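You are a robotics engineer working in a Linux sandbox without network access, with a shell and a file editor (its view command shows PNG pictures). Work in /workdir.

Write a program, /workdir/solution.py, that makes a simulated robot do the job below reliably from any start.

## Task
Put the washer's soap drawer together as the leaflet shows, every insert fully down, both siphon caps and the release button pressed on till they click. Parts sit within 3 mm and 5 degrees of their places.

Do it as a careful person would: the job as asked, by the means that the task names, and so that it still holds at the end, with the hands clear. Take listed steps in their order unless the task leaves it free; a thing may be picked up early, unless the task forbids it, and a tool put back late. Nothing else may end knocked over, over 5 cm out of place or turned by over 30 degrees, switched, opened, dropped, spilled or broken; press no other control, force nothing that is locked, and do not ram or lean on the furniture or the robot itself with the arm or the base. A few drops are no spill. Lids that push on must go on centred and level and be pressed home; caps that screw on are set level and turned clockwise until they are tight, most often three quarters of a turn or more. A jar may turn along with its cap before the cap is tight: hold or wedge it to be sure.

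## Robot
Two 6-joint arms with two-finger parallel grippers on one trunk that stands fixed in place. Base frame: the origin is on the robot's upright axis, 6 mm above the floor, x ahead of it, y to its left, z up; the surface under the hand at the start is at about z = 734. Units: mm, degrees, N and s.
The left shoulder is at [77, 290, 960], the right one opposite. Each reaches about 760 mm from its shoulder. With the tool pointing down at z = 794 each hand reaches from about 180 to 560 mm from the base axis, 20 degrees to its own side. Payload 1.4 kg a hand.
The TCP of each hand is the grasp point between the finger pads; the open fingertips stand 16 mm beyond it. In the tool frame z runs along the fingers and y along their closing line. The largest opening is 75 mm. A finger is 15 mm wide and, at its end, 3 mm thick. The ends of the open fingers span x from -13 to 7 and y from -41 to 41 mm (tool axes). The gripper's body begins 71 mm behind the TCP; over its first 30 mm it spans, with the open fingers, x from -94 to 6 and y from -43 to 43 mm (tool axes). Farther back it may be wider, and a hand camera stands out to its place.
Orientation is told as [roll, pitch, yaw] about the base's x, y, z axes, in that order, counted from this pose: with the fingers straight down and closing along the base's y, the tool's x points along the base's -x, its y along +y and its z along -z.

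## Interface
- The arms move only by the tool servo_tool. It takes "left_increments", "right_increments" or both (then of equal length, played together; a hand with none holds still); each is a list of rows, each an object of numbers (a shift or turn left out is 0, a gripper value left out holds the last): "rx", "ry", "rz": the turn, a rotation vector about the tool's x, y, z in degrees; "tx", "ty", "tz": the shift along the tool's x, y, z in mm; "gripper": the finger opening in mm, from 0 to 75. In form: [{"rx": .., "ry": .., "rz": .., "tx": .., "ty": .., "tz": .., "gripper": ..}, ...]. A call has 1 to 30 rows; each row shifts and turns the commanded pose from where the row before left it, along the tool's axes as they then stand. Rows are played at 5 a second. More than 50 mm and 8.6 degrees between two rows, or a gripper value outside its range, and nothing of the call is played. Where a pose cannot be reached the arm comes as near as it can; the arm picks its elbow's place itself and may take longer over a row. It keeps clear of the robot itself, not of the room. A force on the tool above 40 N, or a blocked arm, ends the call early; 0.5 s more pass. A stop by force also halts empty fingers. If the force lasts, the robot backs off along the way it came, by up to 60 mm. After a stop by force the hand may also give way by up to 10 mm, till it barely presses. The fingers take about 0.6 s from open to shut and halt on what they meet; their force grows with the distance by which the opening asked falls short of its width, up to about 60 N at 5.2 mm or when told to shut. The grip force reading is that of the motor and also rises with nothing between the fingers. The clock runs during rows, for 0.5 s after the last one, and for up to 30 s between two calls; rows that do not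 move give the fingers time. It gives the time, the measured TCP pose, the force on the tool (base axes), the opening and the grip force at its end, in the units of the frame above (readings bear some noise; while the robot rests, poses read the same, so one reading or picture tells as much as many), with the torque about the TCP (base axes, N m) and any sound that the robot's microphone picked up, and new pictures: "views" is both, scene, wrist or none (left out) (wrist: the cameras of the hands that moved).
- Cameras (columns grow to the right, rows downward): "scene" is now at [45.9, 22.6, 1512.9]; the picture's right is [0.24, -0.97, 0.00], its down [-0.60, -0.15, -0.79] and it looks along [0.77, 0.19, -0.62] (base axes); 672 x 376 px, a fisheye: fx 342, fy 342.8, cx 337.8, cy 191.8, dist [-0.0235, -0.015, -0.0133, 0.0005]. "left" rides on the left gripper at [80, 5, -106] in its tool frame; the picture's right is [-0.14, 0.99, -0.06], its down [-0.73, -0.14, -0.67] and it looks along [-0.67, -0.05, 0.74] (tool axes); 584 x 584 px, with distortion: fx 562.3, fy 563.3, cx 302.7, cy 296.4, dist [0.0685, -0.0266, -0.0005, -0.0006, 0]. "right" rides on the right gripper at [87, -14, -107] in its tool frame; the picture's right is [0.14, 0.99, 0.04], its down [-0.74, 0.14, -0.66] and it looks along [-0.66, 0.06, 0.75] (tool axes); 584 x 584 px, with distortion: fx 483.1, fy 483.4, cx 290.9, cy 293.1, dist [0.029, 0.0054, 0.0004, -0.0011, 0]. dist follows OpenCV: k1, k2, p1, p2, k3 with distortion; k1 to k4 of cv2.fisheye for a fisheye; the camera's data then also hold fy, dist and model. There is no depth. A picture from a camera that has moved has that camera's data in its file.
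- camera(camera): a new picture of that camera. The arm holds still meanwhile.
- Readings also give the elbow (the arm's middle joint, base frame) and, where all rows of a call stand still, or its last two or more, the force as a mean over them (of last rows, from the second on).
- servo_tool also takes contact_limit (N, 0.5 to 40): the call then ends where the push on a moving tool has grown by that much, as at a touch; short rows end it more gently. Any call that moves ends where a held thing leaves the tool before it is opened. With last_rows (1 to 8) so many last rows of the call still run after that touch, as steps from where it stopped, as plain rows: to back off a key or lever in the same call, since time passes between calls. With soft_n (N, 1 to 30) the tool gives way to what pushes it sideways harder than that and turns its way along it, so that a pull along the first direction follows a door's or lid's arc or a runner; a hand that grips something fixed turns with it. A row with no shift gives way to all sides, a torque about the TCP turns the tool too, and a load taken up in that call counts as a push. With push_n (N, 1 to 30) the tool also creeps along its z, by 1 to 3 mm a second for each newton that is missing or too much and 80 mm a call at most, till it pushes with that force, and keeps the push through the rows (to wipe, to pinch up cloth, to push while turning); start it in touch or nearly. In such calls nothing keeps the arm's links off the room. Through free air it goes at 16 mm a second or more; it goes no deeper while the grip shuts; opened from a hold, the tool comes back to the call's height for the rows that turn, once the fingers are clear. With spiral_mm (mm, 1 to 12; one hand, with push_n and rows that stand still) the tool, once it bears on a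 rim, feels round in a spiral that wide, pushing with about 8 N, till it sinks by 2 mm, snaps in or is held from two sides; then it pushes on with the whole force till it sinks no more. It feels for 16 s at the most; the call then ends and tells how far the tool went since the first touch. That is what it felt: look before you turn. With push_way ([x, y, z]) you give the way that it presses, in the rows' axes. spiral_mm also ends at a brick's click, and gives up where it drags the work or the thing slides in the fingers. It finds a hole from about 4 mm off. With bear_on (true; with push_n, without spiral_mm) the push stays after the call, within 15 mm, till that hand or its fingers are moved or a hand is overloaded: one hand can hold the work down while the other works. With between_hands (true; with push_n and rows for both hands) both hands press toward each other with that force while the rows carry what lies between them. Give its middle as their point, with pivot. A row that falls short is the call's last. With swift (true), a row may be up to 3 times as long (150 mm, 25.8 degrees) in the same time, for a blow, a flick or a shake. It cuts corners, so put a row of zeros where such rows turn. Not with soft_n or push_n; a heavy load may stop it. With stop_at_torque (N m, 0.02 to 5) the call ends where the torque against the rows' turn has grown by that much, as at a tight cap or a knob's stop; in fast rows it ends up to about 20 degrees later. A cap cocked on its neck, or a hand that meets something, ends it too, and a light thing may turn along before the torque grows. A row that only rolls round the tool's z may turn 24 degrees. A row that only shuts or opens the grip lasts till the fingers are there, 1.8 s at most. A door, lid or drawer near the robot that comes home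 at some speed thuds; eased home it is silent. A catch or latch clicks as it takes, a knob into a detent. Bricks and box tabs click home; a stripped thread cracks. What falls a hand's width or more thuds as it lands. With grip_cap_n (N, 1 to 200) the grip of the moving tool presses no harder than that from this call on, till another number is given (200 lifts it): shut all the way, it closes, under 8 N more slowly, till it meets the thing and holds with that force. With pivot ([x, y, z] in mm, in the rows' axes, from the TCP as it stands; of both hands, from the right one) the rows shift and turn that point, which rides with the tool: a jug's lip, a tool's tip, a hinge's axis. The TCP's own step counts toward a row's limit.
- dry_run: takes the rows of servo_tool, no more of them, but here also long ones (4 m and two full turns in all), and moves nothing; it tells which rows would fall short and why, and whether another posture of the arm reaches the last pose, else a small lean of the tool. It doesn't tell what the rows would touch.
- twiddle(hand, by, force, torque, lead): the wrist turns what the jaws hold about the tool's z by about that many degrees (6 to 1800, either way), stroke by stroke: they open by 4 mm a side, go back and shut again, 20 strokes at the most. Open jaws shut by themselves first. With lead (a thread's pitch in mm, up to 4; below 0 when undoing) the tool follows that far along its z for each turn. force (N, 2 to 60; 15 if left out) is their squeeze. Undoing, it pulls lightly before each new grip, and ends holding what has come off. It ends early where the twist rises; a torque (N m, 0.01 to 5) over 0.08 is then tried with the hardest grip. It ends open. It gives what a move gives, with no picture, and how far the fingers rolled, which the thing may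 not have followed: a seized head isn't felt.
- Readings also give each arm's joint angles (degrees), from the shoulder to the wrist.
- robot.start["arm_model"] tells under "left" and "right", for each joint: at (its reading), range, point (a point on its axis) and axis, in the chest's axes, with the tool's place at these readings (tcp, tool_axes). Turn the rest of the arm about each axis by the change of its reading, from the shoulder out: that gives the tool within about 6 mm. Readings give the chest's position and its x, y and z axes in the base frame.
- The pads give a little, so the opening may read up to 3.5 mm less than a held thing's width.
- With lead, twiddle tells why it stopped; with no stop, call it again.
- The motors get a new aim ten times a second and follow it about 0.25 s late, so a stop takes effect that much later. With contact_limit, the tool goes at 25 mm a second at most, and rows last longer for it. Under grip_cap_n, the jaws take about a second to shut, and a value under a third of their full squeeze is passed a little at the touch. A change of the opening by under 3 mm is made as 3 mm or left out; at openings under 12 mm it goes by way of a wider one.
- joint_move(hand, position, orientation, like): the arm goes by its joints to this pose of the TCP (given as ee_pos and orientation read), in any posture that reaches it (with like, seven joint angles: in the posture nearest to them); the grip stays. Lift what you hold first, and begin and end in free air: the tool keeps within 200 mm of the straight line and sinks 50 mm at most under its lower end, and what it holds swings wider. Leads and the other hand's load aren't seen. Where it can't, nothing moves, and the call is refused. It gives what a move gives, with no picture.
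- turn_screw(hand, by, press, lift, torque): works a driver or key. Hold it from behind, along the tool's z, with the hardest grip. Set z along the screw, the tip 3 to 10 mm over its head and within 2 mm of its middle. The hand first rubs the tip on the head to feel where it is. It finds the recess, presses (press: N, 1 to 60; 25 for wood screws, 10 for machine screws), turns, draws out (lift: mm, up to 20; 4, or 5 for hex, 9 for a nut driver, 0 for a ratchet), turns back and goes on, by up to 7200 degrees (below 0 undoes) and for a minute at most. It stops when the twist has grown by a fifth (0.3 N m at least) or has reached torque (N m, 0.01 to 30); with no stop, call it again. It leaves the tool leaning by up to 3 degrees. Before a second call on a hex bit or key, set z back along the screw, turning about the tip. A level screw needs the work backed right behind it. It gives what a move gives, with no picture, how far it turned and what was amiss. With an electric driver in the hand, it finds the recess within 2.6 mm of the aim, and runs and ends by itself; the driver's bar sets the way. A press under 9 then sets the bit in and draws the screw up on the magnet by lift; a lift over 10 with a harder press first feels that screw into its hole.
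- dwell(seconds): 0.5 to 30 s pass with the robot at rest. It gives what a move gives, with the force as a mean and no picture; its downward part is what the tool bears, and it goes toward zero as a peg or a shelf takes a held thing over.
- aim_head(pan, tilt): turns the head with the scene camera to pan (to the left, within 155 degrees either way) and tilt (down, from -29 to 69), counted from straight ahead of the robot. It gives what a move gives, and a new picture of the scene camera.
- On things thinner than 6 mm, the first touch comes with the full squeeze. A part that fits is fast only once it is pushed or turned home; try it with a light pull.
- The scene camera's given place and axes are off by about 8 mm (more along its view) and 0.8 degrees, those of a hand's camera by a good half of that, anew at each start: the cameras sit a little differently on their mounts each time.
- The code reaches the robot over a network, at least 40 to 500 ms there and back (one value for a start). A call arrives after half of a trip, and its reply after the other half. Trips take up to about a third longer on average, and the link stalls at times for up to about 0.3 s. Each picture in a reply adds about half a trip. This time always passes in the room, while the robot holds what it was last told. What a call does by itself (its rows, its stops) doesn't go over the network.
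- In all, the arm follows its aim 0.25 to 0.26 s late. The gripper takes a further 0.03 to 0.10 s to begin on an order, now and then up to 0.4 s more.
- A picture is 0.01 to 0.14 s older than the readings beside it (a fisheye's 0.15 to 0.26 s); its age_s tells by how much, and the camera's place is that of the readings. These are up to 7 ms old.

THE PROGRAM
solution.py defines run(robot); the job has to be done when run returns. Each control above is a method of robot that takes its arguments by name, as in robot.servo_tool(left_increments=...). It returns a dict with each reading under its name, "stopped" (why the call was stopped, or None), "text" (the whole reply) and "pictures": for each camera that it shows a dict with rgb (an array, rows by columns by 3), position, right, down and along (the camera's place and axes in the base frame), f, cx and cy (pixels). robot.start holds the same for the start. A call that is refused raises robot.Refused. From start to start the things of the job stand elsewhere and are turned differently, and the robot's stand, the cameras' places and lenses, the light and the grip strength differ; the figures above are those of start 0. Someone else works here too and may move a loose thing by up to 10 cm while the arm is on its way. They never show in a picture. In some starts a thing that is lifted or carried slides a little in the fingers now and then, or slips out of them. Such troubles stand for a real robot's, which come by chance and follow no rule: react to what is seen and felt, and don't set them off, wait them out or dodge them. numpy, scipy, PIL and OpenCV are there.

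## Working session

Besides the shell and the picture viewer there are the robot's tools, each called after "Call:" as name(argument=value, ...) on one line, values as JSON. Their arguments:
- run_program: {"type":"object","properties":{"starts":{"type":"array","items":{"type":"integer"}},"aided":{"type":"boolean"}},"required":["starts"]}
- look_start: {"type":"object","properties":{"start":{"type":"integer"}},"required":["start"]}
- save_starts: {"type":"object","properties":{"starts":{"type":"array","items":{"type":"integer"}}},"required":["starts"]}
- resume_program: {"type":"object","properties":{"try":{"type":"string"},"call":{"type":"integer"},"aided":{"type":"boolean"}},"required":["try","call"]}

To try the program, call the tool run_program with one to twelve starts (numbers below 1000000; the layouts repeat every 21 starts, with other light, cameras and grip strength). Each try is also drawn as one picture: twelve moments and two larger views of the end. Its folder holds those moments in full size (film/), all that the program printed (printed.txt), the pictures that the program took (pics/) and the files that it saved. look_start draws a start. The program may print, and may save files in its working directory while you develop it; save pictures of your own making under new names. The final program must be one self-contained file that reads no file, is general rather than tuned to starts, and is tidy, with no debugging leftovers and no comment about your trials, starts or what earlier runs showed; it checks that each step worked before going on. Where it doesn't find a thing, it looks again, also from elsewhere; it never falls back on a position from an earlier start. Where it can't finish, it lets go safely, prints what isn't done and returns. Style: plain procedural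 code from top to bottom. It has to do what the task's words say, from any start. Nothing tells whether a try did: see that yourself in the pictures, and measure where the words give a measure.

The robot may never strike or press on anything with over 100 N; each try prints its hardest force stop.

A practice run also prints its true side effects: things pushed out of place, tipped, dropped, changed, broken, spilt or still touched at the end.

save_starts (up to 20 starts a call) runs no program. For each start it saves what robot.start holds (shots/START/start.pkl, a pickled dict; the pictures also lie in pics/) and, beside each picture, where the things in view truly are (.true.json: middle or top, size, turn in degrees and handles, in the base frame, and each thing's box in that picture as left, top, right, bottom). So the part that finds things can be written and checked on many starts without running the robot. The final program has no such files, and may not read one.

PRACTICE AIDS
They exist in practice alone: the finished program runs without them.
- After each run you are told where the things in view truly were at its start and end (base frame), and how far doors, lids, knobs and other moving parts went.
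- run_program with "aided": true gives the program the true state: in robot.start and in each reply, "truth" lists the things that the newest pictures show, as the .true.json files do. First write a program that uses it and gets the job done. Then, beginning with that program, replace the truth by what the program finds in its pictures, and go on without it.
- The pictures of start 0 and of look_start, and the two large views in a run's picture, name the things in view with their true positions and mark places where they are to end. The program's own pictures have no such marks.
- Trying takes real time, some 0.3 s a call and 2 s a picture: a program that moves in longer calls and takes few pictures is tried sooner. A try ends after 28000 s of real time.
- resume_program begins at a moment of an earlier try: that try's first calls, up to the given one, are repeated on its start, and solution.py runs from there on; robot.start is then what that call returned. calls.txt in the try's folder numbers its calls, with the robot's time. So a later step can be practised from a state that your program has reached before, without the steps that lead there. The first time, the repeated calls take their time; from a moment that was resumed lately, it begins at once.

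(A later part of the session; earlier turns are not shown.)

```bash
cd /workdir && cat src/a_kin.py src/b_vision.py src/c_things.py
```

```text
import re

import cv2
import numpy as np
from scipy import ndimage
from scipy.spatial.transform import Rotation

# ---------------------------------------------------------------------------
# Poses (4 x 4 matrices; mm and degrees) and the arms' kinematics
# ---------------------------------------------------------------------------
X, Y, Z = np.eye(3)
HANDS = ("left", "right")
SIDE = {"left": 1.0, "right": -1.0}
DOWN = np.diag([-1.0, 1.0, -1.0])
JOINT_LOW = np.array([-140.0, -88.0, 2.0, -88.0, -88.0, -118.0])
JOINT_HIGH = np.array([140.0, 118.0, 175.0, 88.0, 88.0, 118.0])
WRIST_IN_TOOL = np.array([-44.0, 0.0, -166.3])
inv = np.linalg.inv
norm = np.linalg.norm


def unit(v):
    v = np.asarray(v, float)
    return v / np.maximum(norm(v, axis=-1, keepdims=True), 1e-12)


def turn(vector):
    """Rotation matrix of a rotation vector in degrees."""
    return cv2.Rodrigues(np.radians(np.asarray(vector, float)))[0]


def turn_vector(rotation):
    return Rotation.from_matrix(rotation[:3, :3]).as_rotvec(degrees=True)


def angle_between(a, b):
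    return float(np.degrees(np.arccos(np.clip(unit(a) @ unit(b), -1, 1))))


def turn_onto(a, b):
    """The smallest rotation that takes direction a to direction b."""
    axis = np.cross(a, b)
    if norm(axis) < 1e-9:
        axis = np.cross(a, X if abs(unit(a)[0]) < 0.9 else Y)
    return turn(unit(axis) * angle_between(a, b))


def pose(position=(0, 0, 0), rotation=None):
    result = np.eye(4)
    result[:3, 3] = position
    if rotation is not None:
        result[:3, :3] = rotation
    return result


def apply(transform, points):
    return np.asarray(points, float) @ transform[:3, :3].T + transform[:3, 3]


def shifted(transform, vector):
    return pose(vector) @ transform


def forward(hand, q):
    """Tool pose for six joint angles, each counted about the base's own axes."""
    heading = turn(Z * q[0])
    upper = heading @ turn(Y * q[1])
    fore = heading @ turn(Y * (q[1] + q[2] - 90))
    wrist = heading @ turn(Y * (q[1] + q[2] + q[3] - 180))
    rotation = wrist @ turn(X * q[4]) @ turn(Z * q[5]) @ DOWN
    position = (np.array([60, 300 * SIDE[hand], 960]) + heading @ (20, 0, 0) + upper @ (0, 0, 264)
                + fore @ (245, 0, 60) + wrist @ (0, 0, -74) - rotation @ WRIST_IN_TOOL)
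    return pose(position, rotation)


def inverse(hand, tools):
    """Joint angles for one tool pose or a stack of them; NaN beyond the arm's length."""
    rotation = tools[..., :3, :3]
    w = tools[..., :3, 3] + rotation @ WRIST_IN_TOOL - (60, 300 * SIDE[hand], 960)
    heading = np.arctan2(w[..., 1], w[..., 0])
    c, s = np.cos(heading)[..., None], np.sin(heading)[..., None]
    m = rotation @ DOWN
    ahead, left, up = c * m[..., 0, :] + s * m[..., 1, :], c * m[..., 1, :] - s * m[..., 0, :], m[..., 2, :]
    pitch = np.arctan2(ahead[..., 2], up[..., 2])
    sway = -np.arcsin(np.clip(left[..., 2], -1, 1))
    roll = np.arctan2(left[..., 0], left[..., 1])
    out = np.hypot(w[..., 0], w[..., 1]) - 20 + 74 * np.sin(pitch)
    high = w[..., 2] + 74 * np.cos(pitch)
    fore = np.hypot(245, 60)
    cosine = (out ** 2 + high ** 2 - 264 ** 2 - fore ** 2) / (2 * 264 * fore)
    bend = np.arccos(np.where(np.abs(cosine) <= 1, cosine, np.nan))
    shoulder = np.arctan2(out, high) - np.arctan2(fore * np.sin(bend), 264 + fore * np.cos(bend))
    elbow = bend + np.arctan2(60, 245)
    return np.degrees(np.stack([heading, shoulder, elbow, pitch + np.pi - shoulder - elbow, sway, roll], -1))


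def read_pose(reply, hand):
    rotation = Rotation.from_euler("xyz", reply[hand + "_orientation"], degrees=True).as_matrix()
    return pose(reply[hand + "_ee_pos"], rotation @ DOWN)


def jacobian(hand, q):
    """Shift (mm) and turn (degrees) of the tool for one degree of each joint."""
    here = forward(hand, q)
    columns = []
    for step in np.eye(6) * 0.01:
        there = forward(hand, q + step)
        columns.append(np.r_[there[:3, 3] - here[:3, 3], turn_vector(there @ inv(here))] / 0.01)
    return np.array(columns).T


# ---------------------------------------------------------------------------
# Seeing: fitting the edges of a known shape to pictures
# ---------------------------------------------------------------------------
FAR = 9999.0


def inside(shape, points):
    """Which points, given in the shape's own frame, lie in its material."""
    p = points[..., None, :]
    boxes, rounds = shape["boxes"], shape["rounds"]
    in_box = ((p > boxes[:, ::2]) & (p < boxes[:, 1::2])).all(-1).any(-1)
    in_round = ((norm(p[..., :2] - rounds[:, :2], axis=-1) < rounds[:, 2])
                & (p[..., 2] > rounds[:, 3]) & (p[..., 2] < rounds[:, 4])).any(-1)
    return in_box | in_round


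def make_shape(boxes=(), rounds=(), rings=(), spacing=2.0, bevel=0.0):
    """A shape of boxes (x0, x1, y0, y1, z0, z1) and upright cylinders (x, y, radius, z0, z1),
    with points and directions along its edges. Rings (radius, z) are the mouths of bores.
    Rounded edges are seen further in by up to the bevel."""
    shape = {"boxes": np.array(boxes, float).reshape(-1, 6), "rounds": np.array(rounds, float).reshape(-1, 5)}
    points, tangents = [], []
    for box in shape["boxes"].reshape(-1, 3, 2):
        for along in range(3):
            a, b = (along + 1) % 3, (along + 2) % 3
            length = box[along, 1] - box[along, 0]
            count = max(2, int(length / spacing))
            for u in box[a]:
                for v in box[b]:
                    line = np.zeros((count, 3))
                    line[:, along] = box[along, 0] + (np.arange(count) + 1) * length / (count + 1)
                    line[:, a], line[:, b] = u, v
                    filled = sum(inside(shape, line + 0.05 * (i * np.eye(3)[a] + j * np.eye(3)[b])).astype(int)
                                 for i in (-1, 1) for j in (-1, 1))
                    points += list(line[filled % 2 == 1])
                    tangents += [np.eye(3)[along]] * int((filled % 2 == 1).sum())
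    circles = [(x, y, r, z) for x, y, r, *ends in rounds for z in ends] + [(0, 0, r, z) for r, z in rings]
    for x, y, r, z in circles:
        for a in np.linspace(0, 2 * np.pi, max(12, int(2 * np.pi * r / spacing)), endpoint=False):
            points.append((x + r * np.cos(a), y + r * np.sin(a), z))
            tangents.append((-np.sin(a), np.cos(a), 0))
    low, high = np.min(points, 0), np.max(points, 0)
    cloud = np.random.default_rng(0).uniform(low, high, (400, 3))
    ways = np.array(list(np.ndindex(3, 3, 3))) - 1.0
    inward = unit(inside(shape, np.array(points)[:, None] + 0.1 * ways) @ ways)
    return dict(shape, points=np.array(points), tangents=np.array(tangents), insets=bevel * inward,
                middle=(low + high) / 2, size=high - low, filling=cloud[inside(shape, cloud)][:60])


def blocked(shape, eye, points, grow=-0.08):
    """Which sight lines from the eye to the points pass through the shape (all in its own frame)."""
    rays = points - eye
    rays = np.where(np.abs(rays) < 1e-9, 1e-9, rays)[:, None]
    boxes, rounds = shape["boxes"], shape["rounds"]
    a, b = (boxes[:, ::2] - grow - eye) / rays, (boxes[:, 1::2] + grow - eye) / rays
    enter, leave = np.minimum(a, b).max(-1), np.maximum(a, b).min(-1)
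    hit = (np.maximum(enter, 0) < np.minimum(leave, 1)).any(-1)
    if len(rounds):
        offset = eye[:2] - rounds[:, :2]
        square = (rays[..., :2] ** 2).sum(-1)
        middle = -(rays[..., :2] * offset).sum(-1) / square
        half = np.sqrt(np.maximum(middle ** 2 - ((offset ** 2).sum(-1) - (rounds[:, 2] + grow) ** 2) / square, 0))
        a, b = (rounds[:, 3] - grow - eye[2]) / rays[..., 2], (rounds[:, 4] + grow - eye[2]) / rays[..., 2]
        enter = np.maximum(middle - half, np.minimum(a, b))
        leave = np.minimum(middle + half, np.maximum(a, b))
        hit |= (np.maximum(enter, 0) < np.minimum(leave, 1)).any(-1)
    return hit


def outline(shape, eye):
    """The edge points of a shape, and their directions, that an eye in the shape's frame sees."""
    points, tangents = [shape["points"]], [shape["tangents"]]
    for x, y, r, z0, z1 in shape["rounds"]:
        towards = np.arctan2(eye[1] - y, eye[0] - x)
        spread = np.arccos(min(1, r / max(np.hypot(eye[0] - x, eye[1] - y), 1e-6)))
        heights = np.linspace(z0, z1, int((z1 - z0) / 1.5) + 2)[1:-1]
        for a in (towards - spread, towards + spread):
            points.append(np.outer(heights, Z) + (x + r * np.cos(a), y + r * np.sin(a), 0))
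            tangents.append(np.tile(Z, (len(heights), 1)))
    points, tangents = np.vstack(points), np.vstack(tangents)
    seen = ~blocked(shape, eye, points)
    across = unit(np.cross(shape["points"] - eye, shape["tangents"]))
    square_on = np.abs((unit(shape["insets"]) * across).sum(1, keepdims=True))
    points[:len(across)] += shape["insets"] * np.minimum(np.abs(square_on - 0.7) / 0.3, 1)
    return points[seen], tangents[seen]


def make_view(picture):
    """A picture with its lens, its pose, its contrast gradients and how far each pixel can see."""
    axes = np.array([picture["right"], picture["down"], picture["along"]], float).T
    smooth = cv2.GaussianBlur(picture["rgb"].astype(np.float32), (0, 0), 0.9)
    level = cv2.GaussianBlur(smooth.mean(-1), (0, 0), 6)[..., None] + 15
    return {"pose": pose(picture["position"], Rotation.from_matrix(axes).as_matrix()),
            "focal": np.array([picture["f"], picture.get("fy", picture["f"])]),
            "centre": np.array([picture["cx"], picture["cy"]]),
            "dist": np.array(picture.get("dist", np.zeros(5)), float),
            "fisheye": picture.get("model") == "fisheye",
            "rgb": (smooth + 0.5).astype(np.uint8),
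            "gx": cv2.Sobel(smooth, -1, 1, 0, scale=1 / 8) / level,
            "gy": cv2.Sobel(smooth, -1, 0, 1, scale=1 / 8) / level,
            "range": np.pad(np.full(np.subtract(level.shape[:2], 6), FAR, np.float32), 3)}


def project(view, points):
    local = (np.asarray(points, float) - view["pose"][:3, 3]) @ view["pose"][:3, :3]
    flat = local[..., :2] / np.maximum(local[..., 2:], 1.0)
    r2 = (flat ** 2).sum(-1, keepdims=True) + 1e-12
    k = view["dist"]
    if view["fisheye"]:
        t = np.arctan(np.sqrt(r2))
        flat = flat * t * (1 + t ** 2 * (k[0] + t ** 2 * (k[1] + t ** 2 * (k[2] + t ** 2 * k[3])))) / np.sqrt(r2)
    else:
        r2 = np.minimum(r2, 1.2)
        skew = 2 * np.clip(flat, -1, 1) @ k[[3, 2]]
        flat = flat * (1 + r2 * (k[0] + r2 * (k[1] + r2 * k[4])) + skew[..., None]) + r2 * k[[3, 2]]
    return flat * view["focal"] + view["centre"]


def sight_lines(view, pixels):
    flat = (np.array(pixels, float).reshape(-1, 1, 2) - view["centre"]) / view["focal"]
    undistort = cv2.fisheye.undistortPoints if view["fisheye"] else cv2.undistortPoints
    flat = undistort(flat, np.eye(3), view["dist"]).reshape(-1, 2)
    return unit(np.c_[flat, np.ones(len(flat))] @ view["pose"][:3, :3].T)


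def at_height(view, pixels, height):
    lines, eye = sight_lines(view, pixels), view["pose"][:3, 3]
    return eye + lines * (height - eye[2]) / np.minimum(lines[:, 2:], -1e-3)


def pick_pixels(image, pixels):
    """Nearest-pixel values; beyond the picture those of its border."""
    columns = np.clip(pixels[..., 0] + 0.5, 0, image.shape[1] - 1).astype(int)
    rows = np.clip(pixels[..., 1] + 0.5, 0, image.shape[0] - 1).astype(int)
    return image[rows, columns]


def in_sight(view, points, screens=()):
    """Which points show in the picture, clear of the arms and of the screens (shape, pose)."""
    seen = pick_pixels(view["range"], project(view, points)) > norm(points - view["pose"][:3, 3], axis=-1)
    for shape, place in screens:
        back = inv(place)
        seen &= ~blocked(shape, apply(back, view["pose"][:3, 3]), apply(back, points), 0.3)
    return seen


def edge_normals(view, points, tangents):
    """Pixels of edge points, the edges' normals there, and which edges are not seen end on."""
    pixels = project(view, points)
    along = project(view, points + 0.5 * tangents) - pixels
    broad = np.abs((unit(points - view["pose"][:3, 3]) * tangents).sum(-1)) < 0.97
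    return pixels, unit(along)[:, ::-1] * (1, -1), broad


def clearness(across, along):
    """How clearly the gradients across and along a line show it as an edge, from 0 to 1."""
    clear = np.maximum(across - 0.8 * along - 0.002, 0)
    return clear / (clear + 0.012)


def edge_strength(gx, gy, nx, ny):
    return clearness(np.sqrt(((gx * nx + gy * ny) ** 2).mean(-1)), np.sqrt(((gx * ny - gy * nx) ** 2).mean(-1)))


def match_edges(view, shape, place, reach, screens=()):
    """For each visible edge point, the best picture edge within reach (pixels) across it."""
    own, tangents = outline(shape, apply(inv(place), view["pose"][:3, 3]))
    points = apply(place, own)
    pixels, normals, broad = edge_normals(view, points, tangents @ place[:3, :3].T)
    keep = broad & in_sight(view, points, screens)
    own, pixels, normals = own[keep], pixels[keep], normals[keep]
    if not len(own):
        return own, pixels, normals, np.zeros(0), np.zeros(0)
    steps = np.arange(-np.ceil(2 * reach) - 2, np.ceil(2 * reach) + 3)
    grid = (pixels[:, None] + steps[:, None] * normals[:, None]).astype(np.float32)
    aside = (1.5 * normals[:, None, ::-1] * (1, -1)).astype(np.float32)
    gx, gy = (sum(cv2.remap(view[g], grid + s * aside, None, cv2.INTER_LINEAR) for s in (-1, 0, 1)) / 3
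              for g in ("gx", "gy"))
    profile = edge_strength(gx, gy, normals[:, None, :1], normals[:, None, 1:])
    before, here, after = profile[:, :-2], profile[:, 1:-1], profile[:, 2:]
    merit = here * ((here >= before) & (here > after)) * np.exp(-0.5 * (steps[1:-1] / reach) ** 2)
    best = np.arange(len(own)), merit.argmax(1)
    bend = np.minimum(before[best] - 2 * here[best] + after[best], -1e-6)
    offset = steps[1:-1][best[1]] + np.clip(0.5 * (before[best] - after[best]) / bend, -0.5, 0.5)
    return own, pixels + offset[:, None] * normals, normals, here[best] * (merit[best] > 0.02), offset


def nudged(place, step, pivot):
    """A pose shifted by step[:3] and turned by step[3:] about the pivot."""
    rotation = turn(step[3:])
    return pose(pivot + step[:3] - rotation @ pivot, rotation) @ place


def difference(place, other, pivot):
    """The step that nudges the other pose onto this one."""
    change = place @ inv(other)
    return np.r_[apply(change, pivot) - pivot, turn_vector(change)]


def trust(spreads, axes=np.eye(3)):
    """Information matrix for spreads of shift and turn along the given axes."""
    both = np.kron(np.eye(2), axes)
    return both @ np.diag(1.0 / np.square(np.asarray(spreads, float))) @ both.T


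def fit_edges(views, shape, place, belief, reaches=(5, 3, 2, 1.5, 1.5), screens=(), expected=None, pivot=None):
    """Move a shape till its edges lie on those of the pictures, held to the expected pose by the belief.
    Gives the pose, the share of its visible edges that the pictures confirm, their number,
    and the information that they give about the pose."""
    expected = place if expected is None else expected
    pivot = apply(expected, shape["points"].mean(0)) if pivot is None else pivot
    information = np.zeros((6, 6))
    for reach in reaches:
        matches = [match_edges(view, shape, place, reach, screens) for view in views]
        for _ in range(3):
            information, pull = np.zeros((6, 6)), -belief @ difference(place, expected, pivot)
            for view, (own, found, normals, strength, _) in zip(views, matches):
                points = apply(place, own)
                pixels = project(view, points)
                slope = np.stack([((project(view, points + 0.1 * e) - pixels) * normals).sum(1) * 10
                                  for e in np.eye(3)], 1)
                slope = np.c_[slope, np.radians(np.cross(points - pivot, slope))]
                miss = ((found - pixels) * normals).sum(1)
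                weight = 0.5 * strength / (1 + (miss / (0.7 * reach)) ** 2) ** 2
                information += slope.T @ (slope * weight[:, None])
                pull += slope.T @ (weight * miss)
            place = nudged(place, np.linalg.solve(information + belief, pull), pivot)
    checks = [match_edges(view, shape, place, 1.5, screens)[3:] for view in views]
    agreement = np.concatenate([strength * np.exp(-0.5 * (offset / 1.2) ** 2) for strength, offset in checks])
    return {"pose": place, "score": agreement.sum() / (len(agreement) + 5), "count": len(agreement),
            "information": information, "pivot": pivot}


def edge_maps(view, blur):
    """Edge strength for eight directions, smeared over about so many pixels, above the local average."""
    if view.get("blur") != blur:
        gx, gy, free = view["gx"], view["gy"], view["range"] == FAR
        xx, xy, yy = (cv2.transform(product, np.full((1, 3), 1 / 3)) for product in (gx * gx, gx * gy, gy * gy))
        across = [np.sqrt(np.abs(c * c * xx + 2 * c * s * xy + s * s * yy))
                  for c, s in (turn(Z * 22.5 * i)[:2, 0].tolist() for i in range(8))]
        spot, maps = cv2.getStructuringElement(cv2.MORPH_ELLIPSE, (2 * (blur // 2) + 1,) * 2), []
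        for i in range(8):
            wide = cv2.GaussianBlur(cv2.dilate(clearness(across[i], across[i - 4]) * free, spot), (0, 0), 0.5 * blur)
            maps.append((120 * (wide - 0.5 * cv2.blur(wide, (41, 41))) * free).astype(np.int8))
        view.update(blur=blur, maps=np.stack(maps, -1))
    return view["maps"]


def score_shifts(view, shape, place, shifts, blur, most=150):
    """How well a shape's edges agree with a picture for each of many shifts of its pose."""
    own, tangents = outline(shape, apply(inv(place), view["pose"][:3, 3]))
    some = np.linspace(0, len(own) - 1, min(most, len(own))).astype(int)
    points = apply(place, own[some])
    _, normals, broad = edge_normals(view, points, tangents[some] @ place[:3, :3].T)
    bins = np.round(np.arctan2(normals[broad, 1], normals[broad, 0]) * 8 / np.pi).astype(int) % 8
    maps = edge_maps(view, blur)
    pixels = project(view, points[broad] + shifts[:, None])
    pixels = np.clip(pixels + 0.5, 0, (maps.shape[1] - 1, maps.shape[0] - 1)).astype(int)
    return maps[pixels[..., 1], pixels[..., 0], bins].sum(1) / (120 * max(len(bins), 1))


def shift_grid(radius, step, first=X, second=Y):
    line = np.arange(-int(radius / step), int(radius / step) + 1) * step
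    a, b = (g.ravel() for g in np.meshgrid(line, line))
    near = np.hypot(a, b) <= radius + 1e-6
    return np.outer(a[near], first) + np.outer(b[near], second)


# ---------------------------------------------------------------------------
# The drawer and its parts. The drawer's frame has its origin under the middle
# of the body, x towards the button's tab and y towards the lane with the tubes.
# A part's frame lies in the middle of its underside, with the drawer's axes
# when the part is in its place.
# ---------------------------------------------------------------------------
def mirrored(boxes):
    return list(boxes) + [(x0, x1, -y1, -y0, z0, z1) for x0, x1, y0, y1, z0, z1 in boxes]


def rib_pair(x, lane):
    return [(x - 1.5, x + 1.5, *sorted((lane * y, lane * (y + 4))), 3, 44) for y in (1.5, 53)]


LANE = 29.25
BOARD_THICKNESS = 12.0
DRAWER_BOXES = ([(-110, 110, -60, 60, 0, 3), (-110, -107, -60, 60, 3, 48), (107, 110, -60, 60, 3, 48),
                 (-107, 107, -1.5, 1.5, 3, 48), (-114.1, -110, -20, 20, 0, 48), (-117.1, -114.1, -30, 30, 0, 48),
                 (110, 140, -12, 12, 30, 36), (11.6, 107, 1.5, 5.5, 38, 41.5), (11.6, 107, 53, 57, 38, 41.5)]
                + mirrored([(-107, 107, 57, 60, 3, 48)]) + rib_pair(-3.5, 1) + rib_pair(3.5, 1)
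                + rib_pair(-28.5, -1) + rib_pair(-21.5, -1) + rib_pair(60.6, -1))
DRAWER_ROUNDS = [(-58, LANE, 9, 3, 7), (-58, LANE, 4.5, 7, 29), (65, LANE, 9, 3, 7), (65, LANE, 4.5, 7, 29),
                 (128, 0, 4, 36, 45)]
BLOCKS = mirrored([(-90, -50, 60.6, 70.6, 0, 12), (50, 90, 60.6, 70.6, 0, 12), (110.6, 120.6, 25, 50, 0, 12)])
RACKS = [(x, x + 8, y - 30, y + 30, 0, 14) for x in (-230, -218) for y in (-25, 80)]
BOARD_BOX = (-350, 350, -80, 160, -BOARD_THICKNESS, 0)

DRAWER = make_shape(DRAWER_BOXES + BLOCKS, DRAWER_ROUNDS, spacing=2.5)
STATION = make_shape(DRAWER_BOXES + BLOCKS + RACKS + [BOARD_BOX], DRAWER_ROUNDS, spacing=3.5)
FIXTURES = make_shape(BLOCKS + RACKS, spacing=20)
GROUND = make_shape([BOARD_BOX, (-900, 900, -600, 600, -300, -BOARD_THICKNESS)], spacing=300)
LEAFLET_LEAN = 25.0
LEAFLET = make_shape([(-210, 210, 0, 3, 0, 297)], spacing=8)

CAP = make_shape(rounds=[(0, 0, 8, 0, 28)], rings=[(4.75, 0)], spacing=1.2, bevel=0.25)
BUTTON = make_shape(rounds=[(0, 0, 10, 0, 14)], rings=[(4.0, 0)], spacing=1.2, bevel=0.5)
DIVIDER, GATE = (make_shape([(-1.5, 1.5, -27.25, 27.25, 0, height), (-1.5, 1.5, -12, 12, height, 62)], spacing=1.5, bevel=0.18)
                 for height in (44, 38))
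STRAINER = make_shape([(-21.8, 21.8, -27.25, 27.25, 0, 2), (-21.8, -18.8, -27.25, 27.25, 2, 36),
                       (18.8, 21.8, -27.25, 27.25, 2, 36), (-2, 2, -24.25, 24.25, 32, 36), (-2, 2, -12, 12, 36, 62)]
                      + mirrored([(-18.8, 18.8, 24.25, 27.25, 2, 36)]), bevel=0.45)
GRILLE = make_shape([(-16, 16, -6, 6, 5, 23)] + mirrored([(-50.5, 50.5, 19, 27.25, 0, 5)])
                    + [(x0, x1, -19, 19, 0, 5) for x0, x1 in
                       ((-50.5, -44), (-40, -36), (-32, -28), (-24, 24), (28, 32), (36, 40), (44, 50.5))])
PANEL = make_shape([(-14, 0, -75, 75, 0, 66), (0, 7, -35, 35, 48, 53), (-14.1, -14, -45.7, 45.7, 7.1, 29.9)]
                   + mirrored([(0, 7, 30.8, 35, 0, 48), (4, 7, 22, 30.8, 0, 48)]), bevel=0.75)

HALF_TURNS = [pose(rotation=turn(Z * a)) for a in (0, 180)]
FINE_TURNS = [pose(rotation=turn(Z * a)) for a in range(0, 360, 5)]
ALL_TURNS = FINE_TURNS[::3]
UPRIGHT, ON_SIDE, UPSIDE_DOWN = np.eye(3), turn(Y * 90), turn(Y * 180)
BORE = shift_grid(3, 1), [6.5 * way[:3, 0] for way in ALL_TURNS], Z, 0.75
PULL_FIELD = ([(-14, y, z) for y in (-40, -10, 0, 10, 40) for z in (14, 19, 24)],
              [(-14, y, 35) for y in (-10, 0, 10)] + [(-14, y, z) for y in (-52, 52) for z in (14, 24)], X, 0.86)
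MAKESHIFT = 12

# alike: turns that leave the part the same. rests: how it can lie on the table.
# grips: (point, closing direction, width, reluctance) of the ways to take it.
# mark: what tells its two sides apart: dark points, light points, the way into them, their ratio, the turn-over.
KINDS = {
    "cap": {"shape": CAP, "colour": "blue", "alike": ALL_TURNS, "rests": [ON_SIDE, UPRIGHT, UPSIDE_DOWN],
            "grips": [((0, 0, 19), Y, 16, 0), ((0, 0, 11), Y, 16, 0.6), ((0, 0, 14), Z, 28, 1.5)],
            "mark": (*BORE, pose(28 * Z, UPSIDE_DOWN))},
    "button": {"shape": BUTTON, "colour": "warm", "alike": ALL_TURNS, "rests": [UPRIGHT, ON_SIDE, UPSIDE_DOWN],
               "grips": [((0, 0, 8.5), Y, 20, 0), ((0, 0, 5.5), Y, 20, 0.3), ((0, 0, 7), Z, 14, 1.5)],
               "mark": (*BORE, pose(14 * Z, UPSIDE_DOWN))},
    "divider": {"shape": DIVIDER, "colour": "grey", "alike": HALF_TURNS, "rests": [UPRIGHT, ON_SIDE],
                "grips": [((0, 0, 52), X, 3, 0), ((0, 0, 20), Y, 54.5, MAKESHIFT)]},
    "grille": {"shape": GRILLE, "colour": "blue", "alike": HALF_TURNS, "rests": [UPRIGHT, UPSIDE_DOWN],
               "grips": [((0, 0, 16), Y, 12, 0), ((0, 0, 16), X, 32, 1), ((0, 0, 2.5), Y, 54.5, MAKESHIFT)]},
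    "strainer": {"shape": STRAINER, "colour": "warm", "alike": HALF_TURNS, "rests": [UPRIGHT, ON_SIDE, turn(X * 90)],
                 "grips": [((0, 0, 51), X, 4, 0), ((0, 0, 16), X, 43.6, MAKESHIFT), ((0, 0, 16), Y, 54.5, MAKESHIFT)]},
    "panel": {"shape": PANEL, "colour": "grey", "alike": HALF_TURNS[:1], "rests": [UPRIGHT, ON_SIDE, turn(Y * -90)],
              "grips": [((-7, y, 62.5), X, 14, abs(y) / 16) for y in (0, 25, -25, 50, -50)]
              + [((-7, y, 33), Z, 66, MAKESHIFT) for y in (40, -40)], "mark": (*PULL_FIELD, pose(-14 * X, turn(Z * 180)))},
}
KINDS["gate"] = dict(KINDS["divider"], shape=GATE, colour="green")

# The leaflet's steps in their order. seat: the part's place in the drawer. mouth: the height at which its underside
# first meets the drawer. It is offered with a tilt over the landing spot, so that its lowest corner enters first,
# and is then pushed towards one guide after the other till it has sunk in so far.
STEPS = [dict(zip(("name", "kind", "seat", "mouth", "tilt", "landing", "guides", "sunk", "snaps"), row)) for row in (
    ("first siphon cap", "cap", (-58, LANE, 7.8), 30.5, (0, 0, 0), (0, 0), [(0, 0)], 4, True),
    ("second siphon cap", "cap", (65, LANE, 7.8), 30.5, (0, 0, 0), (0, 0), [(0, 0)], 4, True),
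    ("divider", "divider", (0, LANE, 3.7), 48, (3, 0, 0), (0, 2), [(0, -1.5)], 6, False),
    ("grille", "grille", (56, LANE, 40.2), 48, (3, 1, 0), (-1, 2), [(1, -1.5)], 4.5, False),
    ("liquid gate", "gate", (-25, -LANE, 3.7), 48, (3, 0, 0), (0, 2), [(0, -1.5)], 6, False),
    ("strainer", "strainer", (84.5, -LANE, 3), 48, (3, 3, 0), (-1, 2), [(1.5, -1.5)], 6, False),
    ("release button", "button", (128, 0, 36.5), 45.5, (0, 0, 0), (0, 0), [(0, 0)], 3, True),
    ("front panel", "panel", (-117.5, 0, 0.8), 48, (5, 0, 0.4), (-2.8, -12), [(1.5, -12), (4, 3), (0, 2)], 7, False))]
```

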